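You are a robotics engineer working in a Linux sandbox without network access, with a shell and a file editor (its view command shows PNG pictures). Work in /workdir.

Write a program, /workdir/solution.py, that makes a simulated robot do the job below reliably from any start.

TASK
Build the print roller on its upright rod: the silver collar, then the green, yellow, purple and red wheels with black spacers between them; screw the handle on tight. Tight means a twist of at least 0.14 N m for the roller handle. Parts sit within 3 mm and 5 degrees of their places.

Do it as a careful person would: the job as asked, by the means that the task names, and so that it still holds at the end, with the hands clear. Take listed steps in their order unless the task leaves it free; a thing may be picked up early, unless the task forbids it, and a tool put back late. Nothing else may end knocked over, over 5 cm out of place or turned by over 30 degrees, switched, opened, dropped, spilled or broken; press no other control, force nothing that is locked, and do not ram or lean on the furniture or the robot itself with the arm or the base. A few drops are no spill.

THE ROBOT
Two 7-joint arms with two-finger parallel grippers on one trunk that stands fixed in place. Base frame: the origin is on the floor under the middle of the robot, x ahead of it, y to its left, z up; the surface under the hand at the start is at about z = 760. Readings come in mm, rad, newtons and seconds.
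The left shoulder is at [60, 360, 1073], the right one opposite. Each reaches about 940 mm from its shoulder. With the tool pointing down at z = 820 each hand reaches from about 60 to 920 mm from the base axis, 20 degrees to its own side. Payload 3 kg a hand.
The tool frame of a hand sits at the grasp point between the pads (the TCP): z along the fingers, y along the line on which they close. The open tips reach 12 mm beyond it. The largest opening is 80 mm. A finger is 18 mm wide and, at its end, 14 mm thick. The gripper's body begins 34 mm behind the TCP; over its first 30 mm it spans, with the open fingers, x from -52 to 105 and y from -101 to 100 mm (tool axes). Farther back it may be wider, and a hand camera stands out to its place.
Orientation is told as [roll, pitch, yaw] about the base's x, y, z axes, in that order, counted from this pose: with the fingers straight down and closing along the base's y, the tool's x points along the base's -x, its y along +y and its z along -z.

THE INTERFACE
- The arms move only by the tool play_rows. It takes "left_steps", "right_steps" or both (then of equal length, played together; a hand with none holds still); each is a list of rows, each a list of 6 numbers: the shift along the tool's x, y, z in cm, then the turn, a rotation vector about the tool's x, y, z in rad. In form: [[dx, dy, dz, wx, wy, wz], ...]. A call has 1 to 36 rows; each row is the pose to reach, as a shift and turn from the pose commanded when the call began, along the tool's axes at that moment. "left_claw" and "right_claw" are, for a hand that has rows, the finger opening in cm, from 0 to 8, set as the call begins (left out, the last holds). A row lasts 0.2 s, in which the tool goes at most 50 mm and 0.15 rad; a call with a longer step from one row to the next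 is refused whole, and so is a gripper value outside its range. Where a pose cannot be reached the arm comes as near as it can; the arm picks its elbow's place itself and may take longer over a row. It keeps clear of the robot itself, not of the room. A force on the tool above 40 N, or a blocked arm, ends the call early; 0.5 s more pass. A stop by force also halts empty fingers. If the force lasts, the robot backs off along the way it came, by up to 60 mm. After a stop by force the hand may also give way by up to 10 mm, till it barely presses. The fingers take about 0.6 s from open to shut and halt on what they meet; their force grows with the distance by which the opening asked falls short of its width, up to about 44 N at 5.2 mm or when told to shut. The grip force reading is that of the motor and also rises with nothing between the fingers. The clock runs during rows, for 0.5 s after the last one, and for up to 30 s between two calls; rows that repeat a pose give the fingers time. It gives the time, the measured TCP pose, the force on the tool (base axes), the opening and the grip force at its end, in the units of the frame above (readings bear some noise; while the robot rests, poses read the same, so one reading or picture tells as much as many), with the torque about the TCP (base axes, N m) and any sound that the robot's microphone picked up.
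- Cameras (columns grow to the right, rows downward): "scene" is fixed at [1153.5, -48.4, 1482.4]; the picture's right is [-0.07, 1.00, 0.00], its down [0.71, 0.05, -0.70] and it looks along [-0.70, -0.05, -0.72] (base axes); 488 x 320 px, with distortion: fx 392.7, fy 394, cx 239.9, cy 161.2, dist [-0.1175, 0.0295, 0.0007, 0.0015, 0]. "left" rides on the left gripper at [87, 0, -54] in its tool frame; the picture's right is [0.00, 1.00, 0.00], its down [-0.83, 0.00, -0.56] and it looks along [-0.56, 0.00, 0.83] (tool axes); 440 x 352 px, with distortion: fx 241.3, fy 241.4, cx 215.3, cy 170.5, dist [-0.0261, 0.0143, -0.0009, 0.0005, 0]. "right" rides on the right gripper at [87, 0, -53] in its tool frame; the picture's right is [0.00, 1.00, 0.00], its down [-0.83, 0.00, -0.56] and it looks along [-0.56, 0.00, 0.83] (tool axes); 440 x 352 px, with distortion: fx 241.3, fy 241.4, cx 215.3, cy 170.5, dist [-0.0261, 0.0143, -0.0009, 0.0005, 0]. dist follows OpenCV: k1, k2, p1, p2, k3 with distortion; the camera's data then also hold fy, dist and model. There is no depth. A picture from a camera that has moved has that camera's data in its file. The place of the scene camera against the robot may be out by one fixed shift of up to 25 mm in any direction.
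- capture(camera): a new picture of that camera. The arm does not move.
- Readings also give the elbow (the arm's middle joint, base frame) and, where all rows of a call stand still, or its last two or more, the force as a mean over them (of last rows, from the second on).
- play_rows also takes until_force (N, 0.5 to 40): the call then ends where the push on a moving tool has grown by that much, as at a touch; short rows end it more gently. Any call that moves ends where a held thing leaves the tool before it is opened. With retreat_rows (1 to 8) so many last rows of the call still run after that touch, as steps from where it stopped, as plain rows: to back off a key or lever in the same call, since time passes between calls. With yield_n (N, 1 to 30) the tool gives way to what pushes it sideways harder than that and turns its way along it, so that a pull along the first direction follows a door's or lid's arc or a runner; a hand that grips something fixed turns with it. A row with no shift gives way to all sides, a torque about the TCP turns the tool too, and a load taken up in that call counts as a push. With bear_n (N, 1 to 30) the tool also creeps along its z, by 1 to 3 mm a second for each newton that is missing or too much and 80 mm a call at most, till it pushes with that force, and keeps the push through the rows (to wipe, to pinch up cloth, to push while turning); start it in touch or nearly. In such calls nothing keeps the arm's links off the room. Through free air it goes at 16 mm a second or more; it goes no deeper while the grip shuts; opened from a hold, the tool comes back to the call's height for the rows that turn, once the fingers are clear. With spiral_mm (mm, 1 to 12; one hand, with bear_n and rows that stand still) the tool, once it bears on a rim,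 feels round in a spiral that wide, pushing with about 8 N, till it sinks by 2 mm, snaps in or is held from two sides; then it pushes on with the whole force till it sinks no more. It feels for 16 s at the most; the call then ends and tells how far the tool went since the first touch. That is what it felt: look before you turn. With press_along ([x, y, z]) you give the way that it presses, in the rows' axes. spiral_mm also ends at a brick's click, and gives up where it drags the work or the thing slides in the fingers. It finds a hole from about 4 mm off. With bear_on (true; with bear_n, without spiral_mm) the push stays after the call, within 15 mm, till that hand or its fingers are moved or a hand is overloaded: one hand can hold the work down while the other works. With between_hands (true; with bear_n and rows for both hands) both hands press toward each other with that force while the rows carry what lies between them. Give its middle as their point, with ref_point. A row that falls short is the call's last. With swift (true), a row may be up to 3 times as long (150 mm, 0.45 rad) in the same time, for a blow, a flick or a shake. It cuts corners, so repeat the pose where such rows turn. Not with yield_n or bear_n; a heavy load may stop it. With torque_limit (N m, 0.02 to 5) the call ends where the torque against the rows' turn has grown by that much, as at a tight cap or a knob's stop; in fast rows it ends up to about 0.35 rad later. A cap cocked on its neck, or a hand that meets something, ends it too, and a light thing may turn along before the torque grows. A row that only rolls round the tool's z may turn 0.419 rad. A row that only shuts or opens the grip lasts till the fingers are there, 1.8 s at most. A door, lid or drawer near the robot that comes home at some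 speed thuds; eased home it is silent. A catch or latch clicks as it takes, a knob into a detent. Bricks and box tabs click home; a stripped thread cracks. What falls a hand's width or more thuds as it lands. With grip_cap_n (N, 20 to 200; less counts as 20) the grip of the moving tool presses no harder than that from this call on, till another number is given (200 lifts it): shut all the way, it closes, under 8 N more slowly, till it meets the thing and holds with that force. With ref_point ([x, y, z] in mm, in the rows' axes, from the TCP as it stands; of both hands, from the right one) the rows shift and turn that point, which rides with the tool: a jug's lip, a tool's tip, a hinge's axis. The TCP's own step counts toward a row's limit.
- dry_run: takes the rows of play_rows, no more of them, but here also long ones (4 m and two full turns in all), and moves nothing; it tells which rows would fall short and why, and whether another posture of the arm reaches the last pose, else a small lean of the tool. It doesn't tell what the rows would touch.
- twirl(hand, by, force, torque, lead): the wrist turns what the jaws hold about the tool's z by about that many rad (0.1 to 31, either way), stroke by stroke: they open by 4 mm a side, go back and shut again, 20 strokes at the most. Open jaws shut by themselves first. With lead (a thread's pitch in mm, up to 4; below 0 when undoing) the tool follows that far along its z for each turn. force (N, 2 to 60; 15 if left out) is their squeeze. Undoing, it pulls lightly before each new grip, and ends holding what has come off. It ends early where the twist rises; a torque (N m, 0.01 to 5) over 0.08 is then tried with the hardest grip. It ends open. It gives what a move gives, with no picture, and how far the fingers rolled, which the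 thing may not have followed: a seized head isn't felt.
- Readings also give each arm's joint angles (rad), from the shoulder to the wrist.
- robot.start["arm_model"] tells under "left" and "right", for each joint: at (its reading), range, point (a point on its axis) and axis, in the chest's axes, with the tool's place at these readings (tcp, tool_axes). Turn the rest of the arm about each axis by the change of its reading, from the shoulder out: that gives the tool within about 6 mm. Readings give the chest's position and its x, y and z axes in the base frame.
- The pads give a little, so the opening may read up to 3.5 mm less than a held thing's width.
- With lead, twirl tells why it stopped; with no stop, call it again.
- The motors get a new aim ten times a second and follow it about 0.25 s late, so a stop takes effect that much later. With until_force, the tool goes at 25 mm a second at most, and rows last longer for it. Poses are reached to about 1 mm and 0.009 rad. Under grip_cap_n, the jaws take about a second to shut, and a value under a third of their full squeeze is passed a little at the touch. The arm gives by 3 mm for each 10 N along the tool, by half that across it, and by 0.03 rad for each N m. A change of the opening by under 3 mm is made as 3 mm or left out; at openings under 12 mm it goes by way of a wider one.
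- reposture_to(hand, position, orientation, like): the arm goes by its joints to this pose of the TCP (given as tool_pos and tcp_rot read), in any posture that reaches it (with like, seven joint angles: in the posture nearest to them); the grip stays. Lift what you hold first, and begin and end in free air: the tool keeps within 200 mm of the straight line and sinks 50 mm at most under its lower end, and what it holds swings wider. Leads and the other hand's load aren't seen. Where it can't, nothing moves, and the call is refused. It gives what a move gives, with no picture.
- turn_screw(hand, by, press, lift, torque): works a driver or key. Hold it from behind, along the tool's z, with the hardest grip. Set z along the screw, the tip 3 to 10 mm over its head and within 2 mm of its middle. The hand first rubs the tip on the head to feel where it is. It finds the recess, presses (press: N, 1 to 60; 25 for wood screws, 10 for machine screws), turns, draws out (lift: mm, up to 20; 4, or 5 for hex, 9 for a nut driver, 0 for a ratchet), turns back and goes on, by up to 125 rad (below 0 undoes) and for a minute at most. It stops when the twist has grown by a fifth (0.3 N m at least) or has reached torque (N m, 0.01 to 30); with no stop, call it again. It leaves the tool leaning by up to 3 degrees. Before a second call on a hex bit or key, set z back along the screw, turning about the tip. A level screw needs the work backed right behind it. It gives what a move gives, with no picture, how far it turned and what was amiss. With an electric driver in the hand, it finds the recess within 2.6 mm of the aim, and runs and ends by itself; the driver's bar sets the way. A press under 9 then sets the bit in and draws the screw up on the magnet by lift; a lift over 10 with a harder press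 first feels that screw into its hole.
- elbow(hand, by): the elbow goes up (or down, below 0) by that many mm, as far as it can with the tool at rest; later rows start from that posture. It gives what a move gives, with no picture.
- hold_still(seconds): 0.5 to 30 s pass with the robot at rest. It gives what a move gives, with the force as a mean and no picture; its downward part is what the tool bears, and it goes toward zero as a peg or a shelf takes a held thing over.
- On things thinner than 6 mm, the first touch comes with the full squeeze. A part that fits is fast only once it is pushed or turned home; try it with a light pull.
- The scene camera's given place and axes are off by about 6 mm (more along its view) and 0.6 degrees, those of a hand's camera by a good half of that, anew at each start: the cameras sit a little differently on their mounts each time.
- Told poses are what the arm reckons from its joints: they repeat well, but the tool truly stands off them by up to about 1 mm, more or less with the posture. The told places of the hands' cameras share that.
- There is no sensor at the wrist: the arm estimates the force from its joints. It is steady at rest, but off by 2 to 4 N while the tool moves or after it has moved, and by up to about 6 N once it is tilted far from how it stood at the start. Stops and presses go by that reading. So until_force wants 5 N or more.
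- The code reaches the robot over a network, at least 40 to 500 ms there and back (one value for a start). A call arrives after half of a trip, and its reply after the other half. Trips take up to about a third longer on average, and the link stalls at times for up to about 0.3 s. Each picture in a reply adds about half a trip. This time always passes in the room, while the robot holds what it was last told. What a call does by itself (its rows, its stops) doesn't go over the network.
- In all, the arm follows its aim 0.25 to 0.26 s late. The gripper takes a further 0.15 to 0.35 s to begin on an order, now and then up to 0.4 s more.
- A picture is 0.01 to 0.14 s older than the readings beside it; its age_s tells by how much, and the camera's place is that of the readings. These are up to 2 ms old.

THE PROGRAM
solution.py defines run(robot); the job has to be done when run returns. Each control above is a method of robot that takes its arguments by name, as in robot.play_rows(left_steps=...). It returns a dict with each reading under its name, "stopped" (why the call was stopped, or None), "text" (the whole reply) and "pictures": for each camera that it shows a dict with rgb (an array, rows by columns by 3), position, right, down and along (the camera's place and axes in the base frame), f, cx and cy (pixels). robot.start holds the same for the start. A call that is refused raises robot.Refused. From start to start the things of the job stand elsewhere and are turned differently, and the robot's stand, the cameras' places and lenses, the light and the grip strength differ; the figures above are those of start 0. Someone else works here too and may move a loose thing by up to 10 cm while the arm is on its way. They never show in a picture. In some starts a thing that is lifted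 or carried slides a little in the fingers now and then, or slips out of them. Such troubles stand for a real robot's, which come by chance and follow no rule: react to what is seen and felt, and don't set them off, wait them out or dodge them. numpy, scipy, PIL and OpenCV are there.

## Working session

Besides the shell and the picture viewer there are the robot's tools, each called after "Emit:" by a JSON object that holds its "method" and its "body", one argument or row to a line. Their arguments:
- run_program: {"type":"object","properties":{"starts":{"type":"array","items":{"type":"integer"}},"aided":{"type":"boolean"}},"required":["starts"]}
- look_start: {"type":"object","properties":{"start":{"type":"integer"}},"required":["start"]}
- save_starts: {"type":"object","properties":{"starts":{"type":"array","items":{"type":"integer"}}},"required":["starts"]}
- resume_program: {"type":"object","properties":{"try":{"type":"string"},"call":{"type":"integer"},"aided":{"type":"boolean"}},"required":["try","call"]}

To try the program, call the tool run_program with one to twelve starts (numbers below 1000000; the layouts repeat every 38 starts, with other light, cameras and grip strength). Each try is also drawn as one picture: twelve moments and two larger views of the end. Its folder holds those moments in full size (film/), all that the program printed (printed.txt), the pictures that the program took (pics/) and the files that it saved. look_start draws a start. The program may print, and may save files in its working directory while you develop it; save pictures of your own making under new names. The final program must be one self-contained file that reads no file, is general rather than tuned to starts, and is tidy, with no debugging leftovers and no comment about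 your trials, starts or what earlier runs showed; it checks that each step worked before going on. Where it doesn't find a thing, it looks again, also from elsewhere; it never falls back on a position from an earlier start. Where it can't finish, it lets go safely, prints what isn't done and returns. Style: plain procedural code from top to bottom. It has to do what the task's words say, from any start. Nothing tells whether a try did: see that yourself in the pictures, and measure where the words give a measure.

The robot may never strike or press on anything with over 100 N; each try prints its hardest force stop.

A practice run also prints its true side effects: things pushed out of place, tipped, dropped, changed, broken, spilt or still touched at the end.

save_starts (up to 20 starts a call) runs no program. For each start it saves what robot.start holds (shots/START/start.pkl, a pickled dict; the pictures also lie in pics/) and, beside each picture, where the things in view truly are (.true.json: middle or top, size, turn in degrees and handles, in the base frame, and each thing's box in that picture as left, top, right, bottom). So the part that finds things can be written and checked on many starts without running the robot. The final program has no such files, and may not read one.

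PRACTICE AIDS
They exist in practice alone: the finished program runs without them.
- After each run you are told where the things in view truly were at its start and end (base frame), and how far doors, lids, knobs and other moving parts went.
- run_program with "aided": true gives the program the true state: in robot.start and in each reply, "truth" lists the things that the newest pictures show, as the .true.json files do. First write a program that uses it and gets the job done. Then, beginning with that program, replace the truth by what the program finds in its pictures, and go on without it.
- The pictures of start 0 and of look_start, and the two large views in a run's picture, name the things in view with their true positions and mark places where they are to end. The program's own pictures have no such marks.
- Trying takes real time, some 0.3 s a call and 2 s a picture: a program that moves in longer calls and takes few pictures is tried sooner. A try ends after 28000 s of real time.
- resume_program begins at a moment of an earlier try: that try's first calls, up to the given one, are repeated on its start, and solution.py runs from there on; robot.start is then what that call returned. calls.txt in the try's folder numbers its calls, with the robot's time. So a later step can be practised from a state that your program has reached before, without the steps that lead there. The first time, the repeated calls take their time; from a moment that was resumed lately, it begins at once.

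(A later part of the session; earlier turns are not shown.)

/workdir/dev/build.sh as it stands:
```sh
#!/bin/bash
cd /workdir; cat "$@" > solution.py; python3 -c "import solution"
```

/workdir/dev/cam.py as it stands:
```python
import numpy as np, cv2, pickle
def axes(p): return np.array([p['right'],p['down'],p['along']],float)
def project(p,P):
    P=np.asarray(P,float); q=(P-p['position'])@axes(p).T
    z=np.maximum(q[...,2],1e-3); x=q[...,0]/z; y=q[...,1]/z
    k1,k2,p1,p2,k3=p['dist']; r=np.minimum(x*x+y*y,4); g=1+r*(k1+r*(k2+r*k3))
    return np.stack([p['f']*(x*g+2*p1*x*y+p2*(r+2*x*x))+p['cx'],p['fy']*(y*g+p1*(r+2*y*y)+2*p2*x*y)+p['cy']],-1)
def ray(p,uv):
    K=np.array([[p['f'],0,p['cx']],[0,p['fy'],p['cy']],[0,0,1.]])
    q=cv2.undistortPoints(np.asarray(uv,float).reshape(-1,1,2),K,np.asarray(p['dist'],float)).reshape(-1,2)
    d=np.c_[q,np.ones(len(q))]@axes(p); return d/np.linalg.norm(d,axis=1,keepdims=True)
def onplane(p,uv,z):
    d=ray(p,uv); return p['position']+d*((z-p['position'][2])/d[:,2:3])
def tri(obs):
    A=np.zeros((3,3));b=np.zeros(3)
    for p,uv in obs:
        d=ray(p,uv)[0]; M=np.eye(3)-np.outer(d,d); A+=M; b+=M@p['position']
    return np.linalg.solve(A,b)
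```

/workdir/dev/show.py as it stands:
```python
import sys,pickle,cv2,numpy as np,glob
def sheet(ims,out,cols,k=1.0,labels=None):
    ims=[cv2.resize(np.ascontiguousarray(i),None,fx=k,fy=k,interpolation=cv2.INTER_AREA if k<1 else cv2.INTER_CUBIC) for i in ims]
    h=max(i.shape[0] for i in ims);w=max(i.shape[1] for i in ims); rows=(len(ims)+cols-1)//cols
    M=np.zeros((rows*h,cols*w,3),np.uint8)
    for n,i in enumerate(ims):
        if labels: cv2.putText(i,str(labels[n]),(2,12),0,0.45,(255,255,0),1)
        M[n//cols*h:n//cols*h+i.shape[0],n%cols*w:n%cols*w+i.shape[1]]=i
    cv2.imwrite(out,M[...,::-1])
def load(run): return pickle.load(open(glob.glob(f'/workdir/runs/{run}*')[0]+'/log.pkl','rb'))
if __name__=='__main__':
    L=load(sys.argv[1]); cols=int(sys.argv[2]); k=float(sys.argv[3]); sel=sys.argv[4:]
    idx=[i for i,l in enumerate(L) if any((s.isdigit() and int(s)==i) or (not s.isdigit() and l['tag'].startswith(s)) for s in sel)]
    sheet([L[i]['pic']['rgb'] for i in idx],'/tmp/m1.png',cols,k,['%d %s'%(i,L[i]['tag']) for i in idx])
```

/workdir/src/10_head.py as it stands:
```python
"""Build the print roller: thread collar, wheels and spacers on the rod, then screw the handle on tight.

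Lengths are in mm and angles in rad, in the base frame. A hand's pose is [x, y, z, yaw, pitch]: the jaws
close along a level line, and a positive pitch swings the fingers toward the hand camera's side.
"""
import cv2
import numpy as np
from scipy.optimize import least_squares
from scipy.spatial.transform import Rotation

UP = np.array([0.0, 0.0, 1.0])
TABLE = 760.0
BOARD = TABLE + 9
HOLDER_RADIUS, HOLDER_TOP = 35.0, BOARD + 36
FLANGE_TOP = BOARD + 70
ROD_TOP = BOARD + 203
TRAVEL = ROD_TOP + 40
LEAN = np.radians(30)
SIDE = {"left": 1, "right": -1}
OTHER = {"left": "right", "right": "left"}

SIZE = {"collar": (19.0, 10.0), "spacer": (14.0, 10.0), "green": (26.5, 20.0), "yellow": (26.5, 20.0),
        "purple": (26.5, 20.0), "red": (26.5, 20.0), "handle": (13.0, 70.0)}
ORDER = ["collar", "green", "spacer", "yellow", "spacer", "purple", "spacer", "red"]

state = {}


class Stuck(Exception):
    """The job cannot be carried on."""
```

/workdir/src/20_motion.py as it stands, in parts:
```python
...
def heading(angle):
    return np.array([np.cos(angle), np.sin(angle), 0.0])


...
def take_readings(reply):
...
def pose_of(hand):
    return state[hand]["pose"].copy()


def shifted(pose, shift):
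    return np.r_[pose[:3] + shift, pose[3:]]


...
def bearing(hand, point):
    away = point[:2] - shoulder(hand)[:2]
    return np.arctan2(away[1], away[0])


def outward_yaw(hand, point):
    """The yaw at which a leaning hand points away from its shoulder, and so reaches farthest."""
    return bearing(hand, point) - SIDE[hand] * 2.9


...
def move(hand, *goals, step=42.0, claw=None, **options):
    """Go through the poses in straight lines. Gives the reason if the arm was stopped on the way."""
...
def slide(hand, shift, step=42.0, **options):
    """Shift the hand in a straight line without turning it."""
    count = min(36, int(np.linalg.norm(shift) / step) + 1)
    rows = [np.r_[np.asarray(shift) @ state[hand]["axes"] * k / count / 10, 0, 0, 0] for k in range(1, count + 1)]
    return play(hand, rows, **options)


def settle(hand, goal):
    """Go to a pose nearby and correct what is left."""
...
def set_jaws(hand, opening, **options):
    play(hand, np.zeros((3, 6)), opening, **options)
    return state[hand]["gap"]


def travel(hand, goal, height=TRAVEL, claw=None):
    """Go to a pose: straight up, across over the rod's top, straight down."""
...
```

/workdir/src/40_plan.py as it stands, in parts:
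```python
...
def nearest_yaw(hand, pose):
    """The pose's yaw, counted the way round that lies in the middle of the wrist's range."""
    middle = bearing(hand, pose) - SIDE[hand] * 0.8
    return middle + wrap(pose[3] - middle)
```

View /tmp/m1.png

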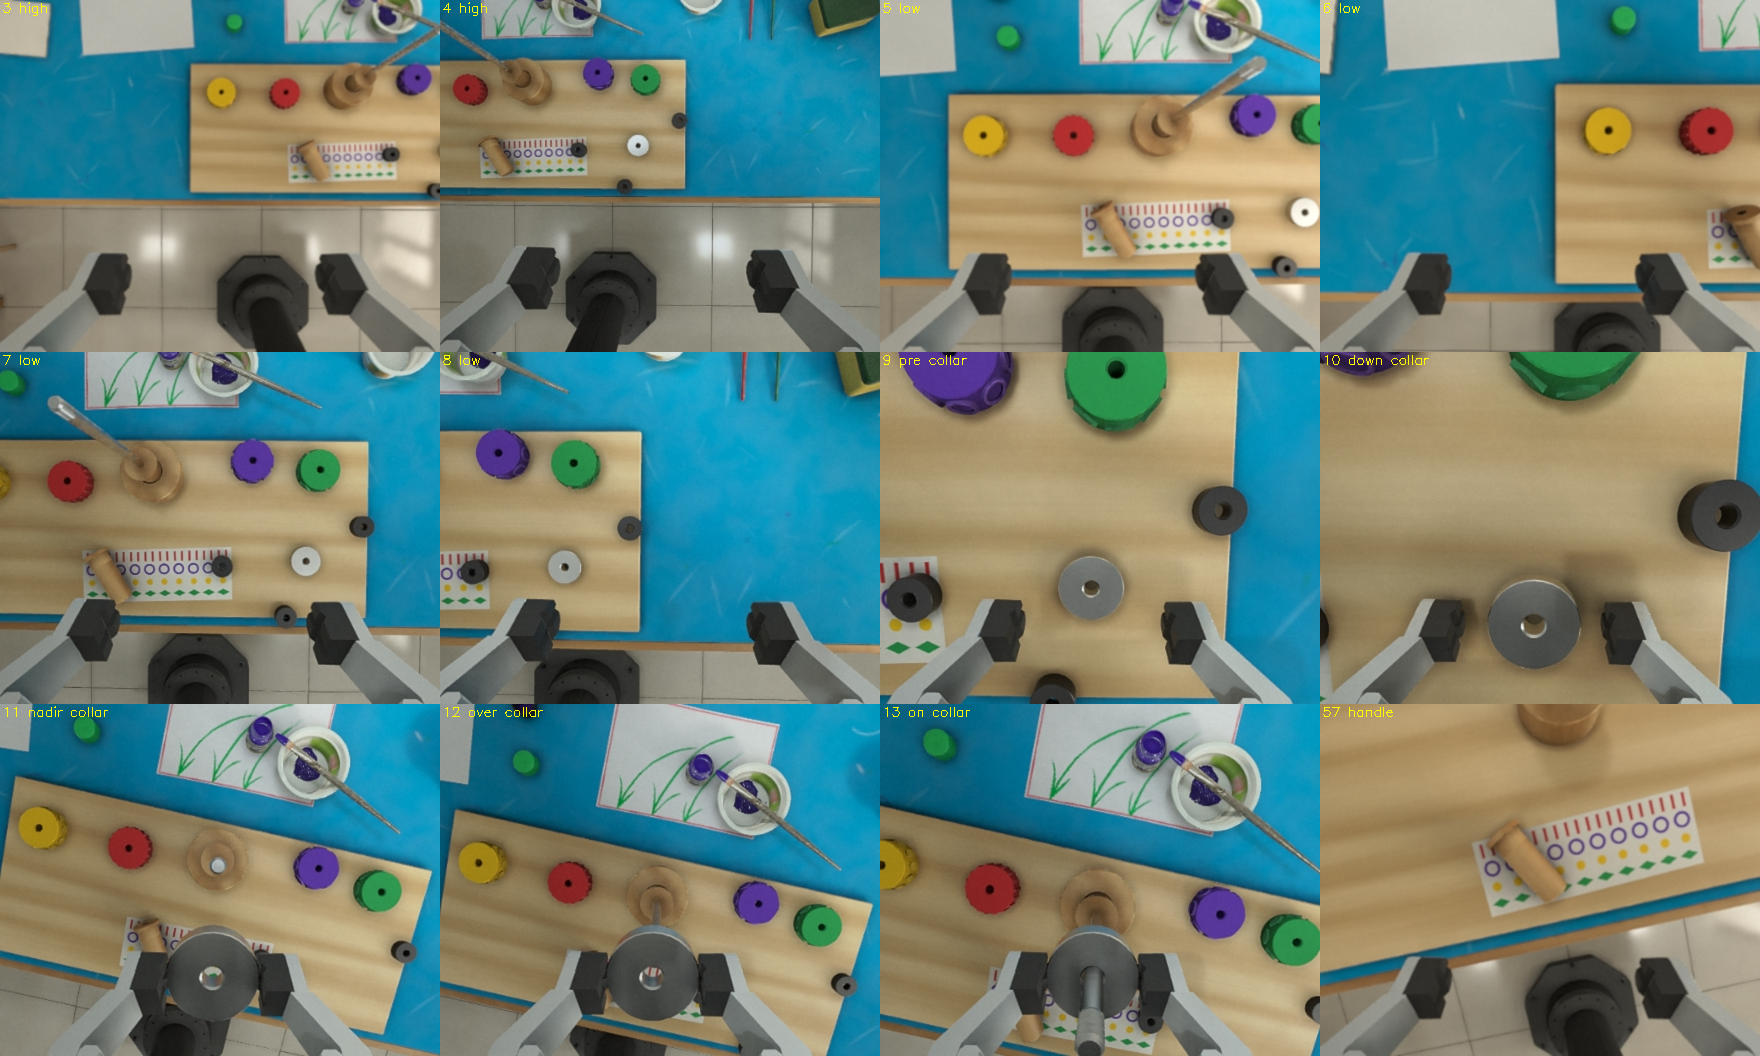

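```bash
cd /workdir; tail -3 runs/011_start5/calls.txt; cat > /tmp/a.py <<'E'
import sys; sys.path.insert(0,'/workdir/dev')
from cam import *; from show import *
L=load('011'); p=L[57]['pic']
print(onplane(p,[[1503-1320,829-704],[1557-1320,893-704]],784), [t for t in L[57]['truth'] if 'handle' in t['name']])
E
python3 /tmp/a.py
cat > dev/exp_main.py <<'E'

import pickle
def snap(hand,tag):
    state['robot'].tag=tag
    return state['robot'].capture(camera=hand)['pictures'][hand]
def tr(*names):
    for t in state['robot'].truth:
        if t['name'] in names: print('   ',t['name'],t['centre'],t['yaw'],t['tilt'],t['foot_top_z'])
def true(name): return np.array([t for t in state['robot'].truth if t['name']==name][0]['centre'])
def begin(robot,yaws):
    state.update(robot=robot,arms={h:{'point':[[60,360*SIDE[h],0]]} for h in SIDE},chest=[0,0,1073.1],stack_top=959)
    for h in SIDE: state[h]={'pose':np.r_[0,0,0,yaws[h],0]}
    take_readings(robot.start)
def joints(h): print('    q',state['reply'][h+'_joint angles'],state['reply'][h+'_elbow'])
E
cat > /tmp/e1.py <<'E'
def run(robot):
    D=np.radians; begin(robot,{'left':-3.2,'right':2.7}); h='left'; rod=np.array([795,0,972.])
    c=np.array([666,54,784.]); ta=np.arctan2(-36,-48); t=heading(ta)
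    yaw=nearest_yaw(h,np.r_[c,ta+np.pi,0]); print(yaw)
    g=np.r_[c+t*12+UP*1.5,yaw,D(-20)]
    travel(h,shifted(g,UP*45),claw=50); snap(h,'pre'); tr('roller handle')
    slide(h,-UP*45,step=12,until_force=7); snap(h,'down'); set_jaws(h,0); slide(h,UP*40); snap(h,'held'); tr('roller handle')
    y2=bearing(h,rod)-D(45)+np.pi; print(y2)
    move(h,np.r_[640,120,1060,yaw,0],np.r_[680,120,1060,y2,D(30)],np.r_[720,80,1050,y2,D(74)]); joints(h)
    snap(h,'held'); tr('roller handle')
    move(h,np.r_[795,0,1040,y2,D(74)]); joints(h); snap(h,'over'); tr('roller handle'); snap('scene','over');tr('roller handle')
    off=pose_of(h)[:3]-true('roller handle'); print(off)
    for dx in (3,2.25,1.5,0):
        over=np.r_[rod+off+UP*40+[dx,0,0],y2,D(74)]; settle(h,over)
        slide(h,-UP*16,step=4,until_force=6); print('depth',dx,over[2]-5-pose_of(h)[2])
        if over[2]-5-pose_of(h)[2]>4: break
        slide(h,UP*8)
    slide(h,np.array([-dx,0,0.]))
    set_jaws(h,45); snap(h,'rel'); snap('scene','rel'); tr('roller handle','roller rod')
    f=-heading(y2)
    slide(h,-f*70)
    move(h,np.r_[rod[:2]-70*f[:2],822,y2,D(82)],claw=50); joints(h); snap(h,'prehold')
    settle(h,np.r_[rod[:2]-30*f[:2],822,y2,D(82)])
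    move(h,np.r_[rod[:2]-2*f[:2],822,y2,D(82)],step=10,until_force=8); joints(h); snap(h,'hold')
    set_jaws(h,0); snap('scene','hold');tr('roller handle','roller rod')
    h='right'; y0=outward_yaw(h,rod)
    travel(h,np.r_[rod[:2],1060,y0,LEAN],1070,claw=45); joints(h); snap(h,'top'); tr('roller handle','roller rod')
    print(robot.dry_run(right_steps=[[0,0,0,0,0,0.1],[0,0,30,0,0,0]]))
E
dev/build.sh src/10_head.py src/20_motion.py src/40_plan.py dev/exp_main.py /tmp/e1.py dev/shim.py
```

```text
177 280.9 s capture
178 283.6 s play_rows
179 283.9 s capture
[[693.61712968  66.11221641 784.        ]
 [630.63075288  33.17595693 784.        ]] [{'name': 'roller handle', 'centre': [666.0, 54.0, 784.0], 'size': [34.0, 34.0, 70.0], 'yaw': -75.0, 'tilt': 94, 'foot_top_z': [761.0, 807.0]}]
```

```bash
cd /workdir; sed -i 's/np.arctan2(-36,-48)/np.arctan2(-33,-63)/' /tmp/e1.py; dev/build.sh src/10_head.py src/20_motion.py src/40_plan.py dev/exp_main.py /tmp/e1.py dev/shim.py
```

```text
(no output)
```

Emit:
{"method": "resume_program", "body": {
  "try": "011_start5",
  "call": 178,
  "aided": true
}}

```text
start 5: the program ran to its end; ended at 354 s after 45 calls; force stops 0; side effects: roller rod is still touched; picture: runs/012_start5/film.png
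truly, at the start (base frame, mm): collar middle [685.0, -195.0, 774.0], turned -90.0 degrees; print wheel middle [801.0, -208.0, 779.0], turned -84.0 degrees; spacer ring middle [611.0, -171.0, 774.0], turned -76.0 degrees; print wheel middle [785.0, 224.0, 779.0], turned 39.0 degrees; spacer ring middle [730.0, -269.0, 774.0], turned -35.0 degrees; print wheel middle [812.0, -124.0, 779.0], turned 2.0 degrees; spacer ring middle [677.0, -87.0, 774.0], turned -63.0 degrees; print wheel middle [785.0, 110.0, 779.0], turned -90.0 degrees; roller handle middle [664.0, 57.0, 784.0], turned -150.0 degrees; roller rod middle [795.0, 0.0, 870.0], turned -90.0 degrees; roller work board middle [725.0, 0.0, 782.0], turned -90.0 degrees
truly, at the end (base frame, mm): print wheel middle [794.0, 0.0, 859.0], turned -21.0 degrees; spacer ring middle [794.0, 0.0, 904.0], turned -70.0 degrees; print wheel middle [794.0, 0.0, 889.0], turned 27.0 degrees; print wheel middle [794.0, 0.0, 919.0], turned -8.0 degrees; print wheel middle [794.0, 0.0, 949.0], turned -77.0 degrees; roller handle middle [794.0, 0.0, 1000.0], turned 96.0 degrees; roller rod middle [795.0, 0.0, 870.0], turned -90.0 degrees; roller work board middle [725.0, 0.0, 782.0], turned -90.0 degrees; violet paint jar middle [955.0, -17.0, 779.0], turned -98.0 degrees; mixing cup middle [932.0, -86.0, 775.0], turned -90.0 degrees; wide flat paintbrush middle [913.0, -120.0, 794.0], turned 65.0 degrees; grass painting middle [961.0, 0.0, 760.0], its own corners [[887.0, 103.0, 760.0], [890.0, -108.0, 760.0], [1038.0, -104.0, 760.0], [1037.0, 105.0, 760.0]], 100% lying open; bottle cap middle [920.0, 200.0, 766.0], turned -90.0 degrees; paint jar lid middle [990.0, 215.0, 765.0], turned -70.0 degrees; paint jar lid middle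 [1065.0, 185.0, 794.0], turned -80.0 degrees; white paint jar middle [1065.0, 185.0, 779.0], turned -80.0 degrees
truly, parts that move: spare paint drawer slides from 0 (shut) to 320 (open) mm: 0 at the start, 0 to 0 on the way, 0 at the end
': [{'name': 'print wheel', 'centre': [794.0, 0.0, 859.0], 'size': [53.0, 53.0, 20.0], 'yaw': -21.0, 'tilt': 0, 'foot_top_z': [849.0, 869.0]}, {'name': 'spacer ring', 'centre': [794.0, 0.0, 904.0], 'size': [28.0, 28.0, 10.0], 'yaw': -70.0, 'tilt': 0, 'foot_top_z': [899.0, 909.0]}, {'name': 'print wheel', 'centre': [794.0, 0.0, 889.0], 'size': [53.0, 53.0, 20.0], 'yaw': 27.0, 'tilt': 0, 'foot_top_z': [879.0, 899.0]}, {'name': 'print wheel', 'centre': [794.0, 0.0, 919.0], 'size': [53.0, 53.0, 20.0], 'yaw': -8.0, 'tilt': 0, 'foot_top_z': [909.0, 929.0]}, {'name': 'print wheel', 'centre': [794.0, 0.0, 949.0], 'size': [53.0, 53.0, 20.0], 'yaw': -77.0, 'tilt': 0, 'foot_top_z': [939.0, 959.0]}, {'name': 'roller handle', 'centre': [794.0, 0.0, 1000.0], 'size': [34.0, 34.0, 70.0], 'yaw': 96.0, 'tilt': 0, 'foot_top_z': [965.0, 1035.0]}, {'name': 'roller rod', 'centre': [795.0, 0.0, 870.0], 'size': [34.0, 34.0, 203.0], 'yaw': -90.0, 'tilt': 0, 'foot_top_z': [769.0, 972.0]}, {'name': 'roller work board', 'centre': [725.0, 0.0, 782.0], 'size': [560.0, 236.0, 45.0], 'yaw': -90.0, 'tilt': 0, 'foot_top_z': [760.0, 805.0]}, {'name': 'violet paint jar', 'centre': [955.0, -17.0, 779.0], 'size': [31.0, 31.0, 38.0], 'yaw': -98.0, 'tilt': 0, 'foot_top_z': [760.0, 798.0]}, {'name': 'mixing cup', 'centre': [932.0, -86.0, 775.0], 'size': [85.0, 85.0, 30.0], 'yaw': -90.0, 'tilt': 0, 'foot_top_z': [760.0, 791.0]}, {'name': 'wide flat paintbrush', 'centre': [913.0, -120.0, 794.0], 'size': [187.0, 9.0, 8.0], 'yaw': 65.0, 'tilt': 1, 'foot_top_z': [788.0, 800.0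]}, {'name': 'grass painting', 'centre': [961.0, 0.0, 760.0], 'corners': [[1038.0, -104.0, 760.0], [1037.0, 105.0, 760.0], [887.0, 103.0, 760.0], [890.0, -108.0, 760.0]], 'top_z': 760.0, 'own_corners': [[887.0, 103.0, 760.0], [890.0, -108.0, 760.0], [1038.0, -104.0, 760.0], [1037.0, 105.0, 760.0]], 'lies_open': 1.0}, {'name': 'bottle cap', 'centre': [920.0, 200.0, 766.0], 'size': [28.0, 28.0, 13.0], 'yaw': -90.0, 'tilt': 0, 'foot_top_z': [760.0, 773.0]}, {'name': 'paint jar lid', 'centre': [990.0, 215.0, 765.0], 'size': [29.0, 29.0, 10.0], 'yaw': -70.0, 'tilt': 180, 'foot_top_z': [760.0, 770.0]}, {'name': 'paint jar lid', 'centre': [1065.0, 185.0, 794.0], 'size': [29.0, 29.0, 10.0], 'yaw': -80.0, 'tilt': 0, 'foot_top_z': [789.0, 799.0]}, {'name': 'white paint jar', 'centre': [1065.0, 185.0, 779.0], 'size': [31.0, 31.0, 38.0], 'yaw': -80.0, 'tilt': 0, 'foot_top_z': [760.0, 798.0]}], 'pictures': {}}
real 188 s, cpu 1 s, 12 pictures
```

```bash
cd /workdir; sed -E "s/'truth'.*//" runs/012_start5/printed.txt | cut -c1-420 | sed -E 's/ F \[[^]]*\]//' ; python3 dev/show.py 012 4 1 pre down held over rel hold top
```

```text
0.4825132950224764
  #1 t289 play_ l [638.1, 52.7, 1011.2] [-0.002, 0.063, -1.332] Tz -0.03 gap 50.0  
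  #2 t294 play_ l [655.0, 47.5, 832.0] [-0.003, -0.349, 0.48] Tz -0.09 gap 50.0  
    roller handle [666.0, 54.0, 784.0] -75.0 94 [761.0, 807.0]
  #4 t297 play_ l [655.9, 48.0, 786.4] [-0.003, -0.349, 0.478] Tz 0.0 gap 50.0  
  #6 t300 play_ l [654.9, 48.1, 786.3] [-0.003, -0.349, 0.478] Tz -0.06 gap 24.8  
  #7 t301 play_ l [654.9, 48.1, 825.3] [-0.002, -0.349, 0.478] Tz 0.0 gap 24.8  
    roller handle [666.0, 54.0, 823.0] -77.0 93 [801.0, 846.0]
1.9007434189414514
  #9 t307 play_ l [697.3, 103.1, 1056.8] [0.004, 0.853, 1.906] Tz 0.1 gap 24.8  
  #10 t308 play_ l [720.6, 79.7, 1049.7] [-0.024, 1.291, 1.878] Tz -0.06 gap 24.8  
    q [0.171, 0.396, 0.077, 1.852, 1.686, 0.935, 0.925] [254.0, 320.0, 1333.2]
    roller handle [721.0, 77.0, 1037.0] 95.0 1 [1002.0, 1072.0]
  #12 t311 play_ l [794.4, -0.7, 1039.4] [0.012, 1.292, 1.911] Tz -0.01 gap 24.8  
    q [0.265, 0.688, 0.096, 1.431, 1.616, 0.829, 1.087] [312.9, 282.8, 1264.9]
    roller handle [795.0, -3.0, 1027.0] 95.0 1 [992.0, 1062.0]
    roller handle [795.0, -3.0, 1027.0] 95.0 1 [992.0, 1063.0]
[-0.6  2.3 12.4]
  #15 t313 play_ l [797.3, 2.7, 1025.1] [0.007, 1.293, 1.908] Tz 0.07 gap 24.8  
  #16 t314 play_ l [797.2, 2.6, 1024.7] [0.011, 1.29, 1.911] Tz 0.07 gap 24.8  
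  #17 t316 play_ l [797.3, 2.3, 1019.4] [0.011, 1.29, 1.911] Tz 0.1 gap 24.8 stopped in row 4 (left hand): the force on the tool changed by as much as was asked; the commanded pose now li 
depth 3 1.1368683772161603e-13
  #18 t317 play_ l [797.8, 2.3, 1027.4] [0.011, 1.29, 1.911] Tz 0.15 gap 24.8  
  #19 t318 play_ l [796.3, 1.8, 1024.0] [-0.012, 1.297, 1.889] Tz 0.03 gap 24.8  
  #20 t319 play_ l [796.8, 2.6, 1024.1] [-0.012, 1.284, 1.888] Tz -0.06 gap 24.8  
  #21 t321 play_ l [797.0, 2.7, 1019.2] [-0.009, 1.285, 1.892] Tz 0.07 gap 24.8 stopped in row 5 (left hand): the force on the tool changed by as much as was asked; the commanded pose now li 
depth 2.25 0.20000000000004547
  #22 t322 play_ l [796.9, 2.5, 1026.6] [-0.012, 1.283, 1.888] Tz -0.18 gap 24.8  
  #23 t323 play_ l [795.9, 2.8, 1025.5] [0.012, 1.291, 1.911] Tz -0.08 gap 24.8  
  #24 t324 play_ l [795.7, 1.8, 1024.2] [-0.012, 1.297, 1.888] Tz -0.01 gap 24.8  
  #25 t326 play_ l [795.9, 1.8, 1019.4] [-0.025, 1.298, 1.876] Tz -0.24 gap 24.8 stopped in row 4 (left hand): the force on the tool changed by as much as was asked; the commanded pose now li 
depth 1.5 1.1368683772161603e-13
  #26 t327 play_ l [795.9, 1.7, 1026.9] [0.0, 1.294, 1.899] Tz 0.01 gap 24.8  
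  #27 t328 play_ l [794.6, 2.7, 1024.2] [0.001, 1.293, 1.91] Tz -0.13 gap 24.8  
  #28 t330 play_ l [794.4, 2.4, 1012.0] [0.01, 1.293, 1.918] Tz -0.22 gap 24.8 stopped in row 5 (left hand): the force on the tool changed by as much as was asked; the commanded pose now li 
depth 0 7.400000000000091
  #29 t331 play_ l [794.4, 2.4, 1012.0] [0.01, 1.293, 1.918] Tz -0.21 gap 24.8  
  #30 t333 play_ l [794.4, 2.4, 1012.0] [0.01, 1.293, 1.918] Tz -0.23 gap 44.8  
    roller handle [796.0, 0.0, 1000.0] 96.0 0 [965.0, 1035.0]
    roller rod [796.0, 0.0, 870.0] -90.0 0 [769.0, 972.0]
  #33 t336 play_ l [772.1, 68.4, 1012.6] [0.01, 1.295, 1.92] Tz 0.02 gap 44.8  
  #34 t338 play_ l [773.1, 66.9, 821.3] [-0.021, 1.426, 1.869] Tz -0.13 gap 50.0  
    q [0.099, 1.018, 0.141, 1.454, 1.817, 1.063, 0.613] [368.9, 318.0, 1169.0]
  #36 t340 play_ l [785.4, 29.9, 822.5] [0.016, 1.433, 1.922] Tz 0.05 gap 50.0  
  #37 t342 play_ l [785.4, 27.6, 822.2] [0.016, 1.433, 1.923] Tz -0.01 gap 50.0  
  #38 t343 play_ l [784.7, 28.3, 822.0] [0.015, 1.431, 1.915] Tz -0.11 gap 50.0  
  #39 t345 play_ l [794.1, 1.5, 822.2] [-0.068, 1.431, 1.829] Tz 0.05 gap 50.0  
    q [0.188, 1.131, 0.173, 1.248, 1.831, 0.96, 0.674] [371.9, 286.0, 1133.9]
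  #41 t348 play_ l [794.3, 2.2, 822.1] [-0.068, 1.431, 1.829] Tz 0.04 gap 24.8  
    roller handle [795.0, 0.0, 1000.0] 96.0 0 [965.0, 1035.0]
    roller rod [795.0, 0.0, 870.0] -90.0 0 [769.0, 972.0]
  #43 t353 play_ r [795.2, 0.4, 1059.3] [-0.004, 0.524, -2.929] Tz 0.15 gap 44.8  
    q [0.099, 0.719, 0.527, 1.3, -0.667, 0.756, -2.538] [316.0, -293.0, 1264.0]
    roller handle [794.0, 0.0, 1000.0] 96.0 0 [965.0, 1035.0]
    roller rod [795.0, 0.0, 870.0] -90.0 0 [769.0, 972.0]
{'stopped': None, 'text': 'right hand would fall short: row 2 (row 2: the arm is stretched; short by 138.0 mm and 0.052 rad; no clear posture reaches the last pose from here)', 'right hand would fall short': 'row 2 (row 2: the arm is stretched; short by 138.0 mm and 0.052 rad; no clear posture reaches the last pose from here)', 
real 188 s, cpu 1 s, 12 pictures
```

View /tmp/m1.png

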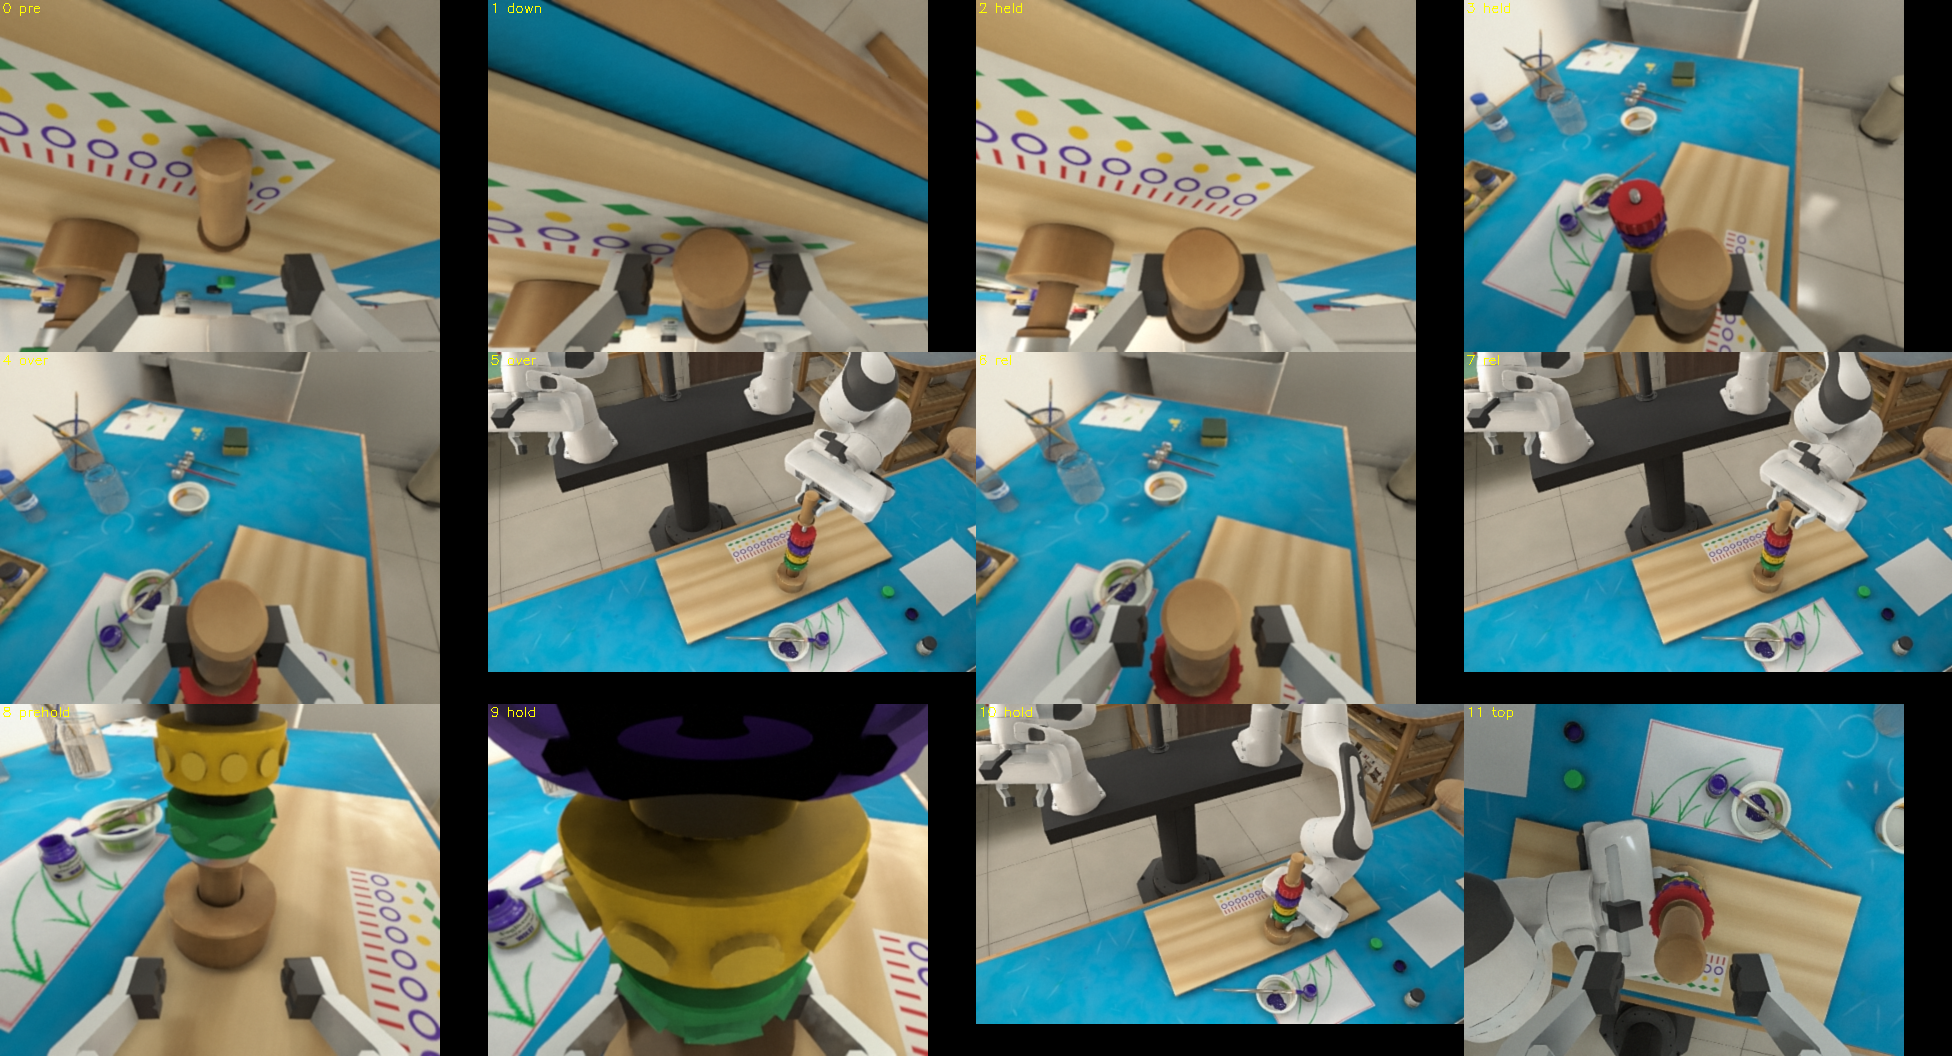

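```bash
cd /workdir; ls; ls src dev runs; cat src/10_head.py; cat src/20_motion.py
```

```text
dev
pics
runs
shots
solution.py
src
start0
dev:
aided_main.py
build.sh
cam.py
exp_main.py
kin.py
lib0.py
mont.py
shim.py
show.py
summ.py

runs:
002_start1
004_start0
005_start0
006_start0
007_start0
008_start0
009_start0
010_start5
011_start5
012_start5

src:
10_head.py
20_motion.py
40_plan.py
"""Build the print roller: thread collar, wheels and spacers on the rod, then screw the handle on tight.

Lengths are in mm and angles in rad, in the base frame. A hand's pose is [x, y, z, yaw, pitch]: the jaws
close along a level line, and a positive pitch swings the fingers toward the hand camera's side.
"""
import cv2
import numpy as np
from scipy.optimize import least_squares
from scipy.spatial.transform import Rotation

UP = np.array([0.0, 0.0, 1.0])
TABLE = 760.0
BOARD = TABLE + 9
HOLDER_RADIUS, HOLDER_TOP = 35.0, BOARD + 36
FLANGE_TOP = BOARD + 70
ROD_TOP = BOARD + 203
TRAVEL = ROD_TOP + 40
LEAN = np.radians(30)
SIDE = {"left": 1, "right": -1}
OTHER = {"left": "right", "right": "left"}

SIZE = {"collar": (19.0, 10.0), "spacer": (14.0, 10.0), "green": (26.5, 20.0), "yellow": (26.5, 20.0),
        "purple": (26.5, 20.0), "red": (26.5, 20.0), "handle": (13.0, 70.0)}
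ORDER = ["collar", "green", "spacer", "yellow", "spacer", "purple", "spacer", "red"]

state = {}


class Stuck(Exception):
    """The job cannot be carried on."""


# ---------------------------------------------------------------- moving

def unit(v):
    return v / np.linalg.norm(v, axis=-1, keepdims=True)


def wrap(angle):
    return (angle + np.pi) % (2 * np.pi) - np.pi


def heading(angle):
    return np.array([np.cos(angle), np.sin(angle), 0.0])


def tool_axes(yaw, pitch, roll=0.0):
    """The tool's x, y and z as columns."""
    return Rotation.from_euler("xyz", [roll, pitch, yaw]).as_matrix() * [-1, 1, -1]


def take_readings(reply):
    state["reply"] = reply
    for hand in SIDE:
        roll, pitch, yaw = reply[hand + "_tcp_rot"]
        axes = tool_axes(yaw, pitch, roll)
        before = state[hand]["pose"][3] if hand in state else 0.0
        yaw = before + wrap(np.arctan2(-axes[0, 1], axes[1, 1]) - before)
        pose = np.r_[reply[hand + "_tool_pos"], yaw, np.arctan2(axes[2, 0], -axes[2, 2])]
        state.setdefault(hand, {}).update(pose=pose, axes=axes, gap=reply[hand + "_finger_gap"],
                                          force=np.array(reply[hand + "_ft_force"]))
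    return reply


def pose_of(hand):
    return state[hand]["pose"].copy()


def shifted(pose, shift):
    return np.r_[pose[:3] + shift, pose[3:]]


def shoulder(hand):
    return np.array(state["chest"]) + state["arms"][hand]["point"][0]


def bearing(hand, point):
    away = point[:2] - shoulder(hand)[:2]
    return np.arctan2(away[1], away[0])


def outward_yaw(hand, point):
    """The yaw at which a leaning hand points away from its shoulder, and so reaches farthest."""
    return bearing(hand, point) - SIDE[hand] * 2.9


def spare_reach(hand, pose):
    """By how much the wrist stays short of the stretched arm."""
    along = tool_axes(*pose[3:])[:, 2]
    arm = pose[:3] - 207 * along - shoulder(hand)
    across = np.linalg.norm(np.cross(arm, along))
    return 715 - np.hypot(across - 88, arm @ along)


def wrist_allows(hand, pose):
    return -1.7 < -SIDE[hand] * (pose[3] - bearing(hand, pose)) < 3.3


def within_reach(hand, pose):
    """The pose, drawn toward the shoulder if the arm is too short for it."""
    for _ in range(3):
        pose = shifted(pose, -max(0.0, 8 - spare_reach(hand, pose)) * heading(bearing(hand, pose)))
    return pose


def play(hand, rows, claw=None, **options):
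    if claw is not None:
        options[hand + "_claw"] = float(np.clip(claw, 0, 80)) / 10
    rows = [[float(v) for v in row] for row in rows]
    return take_readings(state["robot"].play_rows(**{hand + "_steps": rows}, **options))["stopped"]


def move(hand, *goals, step=42.0, claw=None, **options):
    """Go through the poses in straight lines. Gives the reason if the arm was stopped on the way."""
    path, last = [], pose_of(hand)
    for goal in goals:
        change = goal - last
        count = int(max(np.linalg.norm(change[:3]) / step, np.hypot(*change[3:]) / 0.12)) + 1
        path += [last + change * k / count for k in range(1, count + 1)]
        last = goal
    for first in range(0, len(path), 22):
        origin, axes = pose_of(hand)[:3], state[hand]["axes"]
        poses = path[first:first + 22]
        rows = [np.r_[(pose[:3] - origin) @ axes / 10, Rotation.from_matrix(axes.T @ tool_axes(*pose[3:])).as_rotvec()]
                for pose in poses]
        stopped = play(hand, rows, claw, **options)
        left = poses[-1] - pose_of(hand)
        if stopped or np.linalg.norm(left[:3]) > 7 or np.hypot(*left[3:]) > 0.025:
            return stopped or "fell short"
    return None


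def slide(hand, shift, step=42.0, **options):
    """Shift the hand in a straight line without turning it."""
    count = min(36, int(np.linalg.norm(shift) / step) + 1)
    rows = [np.r_[np.asarray(shift) @ state[hand]["axes"] * k / count / 10, 0, 0, 0] for k in range(1, count + 1)]
    return play(hand, rows, **options)


def settle(hand, goal):
    """Go to a pose nearby and correct what is left."""
    for _ in range(3):
        left = goal - pose_of(hand)
        if np.linalg.norm(left[:3]) < 0.7 and np.abs(left[3:]).max() < 0.012:
            break
        if move(hand, goal):
            break
    return np.linalg.norm(goal[:3] - pose_of(hand)[:3]) < 2


def set_jaws(hand, opening, **options):
    play(hand, np.zeros((3, 6)), opening, **options)
    return state[hand]["gap"]


def travel(hand, goal, height=TRAVEL, claw=None):
    """Go to a pose: straight up, across over the rod's top, straight down."""
    here = pose_of(hand)
    rise = shifted(here, UP * max(0.0, height - here[2]))
    over = shifted(goal, UP * max(0.0, height - goal[2]))
    across = [within_reach(hand, rise + (over - rise) * part) for part in np.linspace(0, 1, 5)]
    if rise[2] - here[2] < 1:
        across = across[1:]
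    return move(hand, *across, *([goal] if np.linalg.norm(goal - across[-1]) > 1 else []), claw=claw)


def park(hand):
    place = np.array([480.0, SIDE[hand] * 450.0, TRAVEL + 70])
    if np.linalg.norm(pose_of(hand)[:3] - place) > 20:
        travel(hand, np.r_[place, outward_yaw(hand, place), LEAN], TRAVEL + 70)
```

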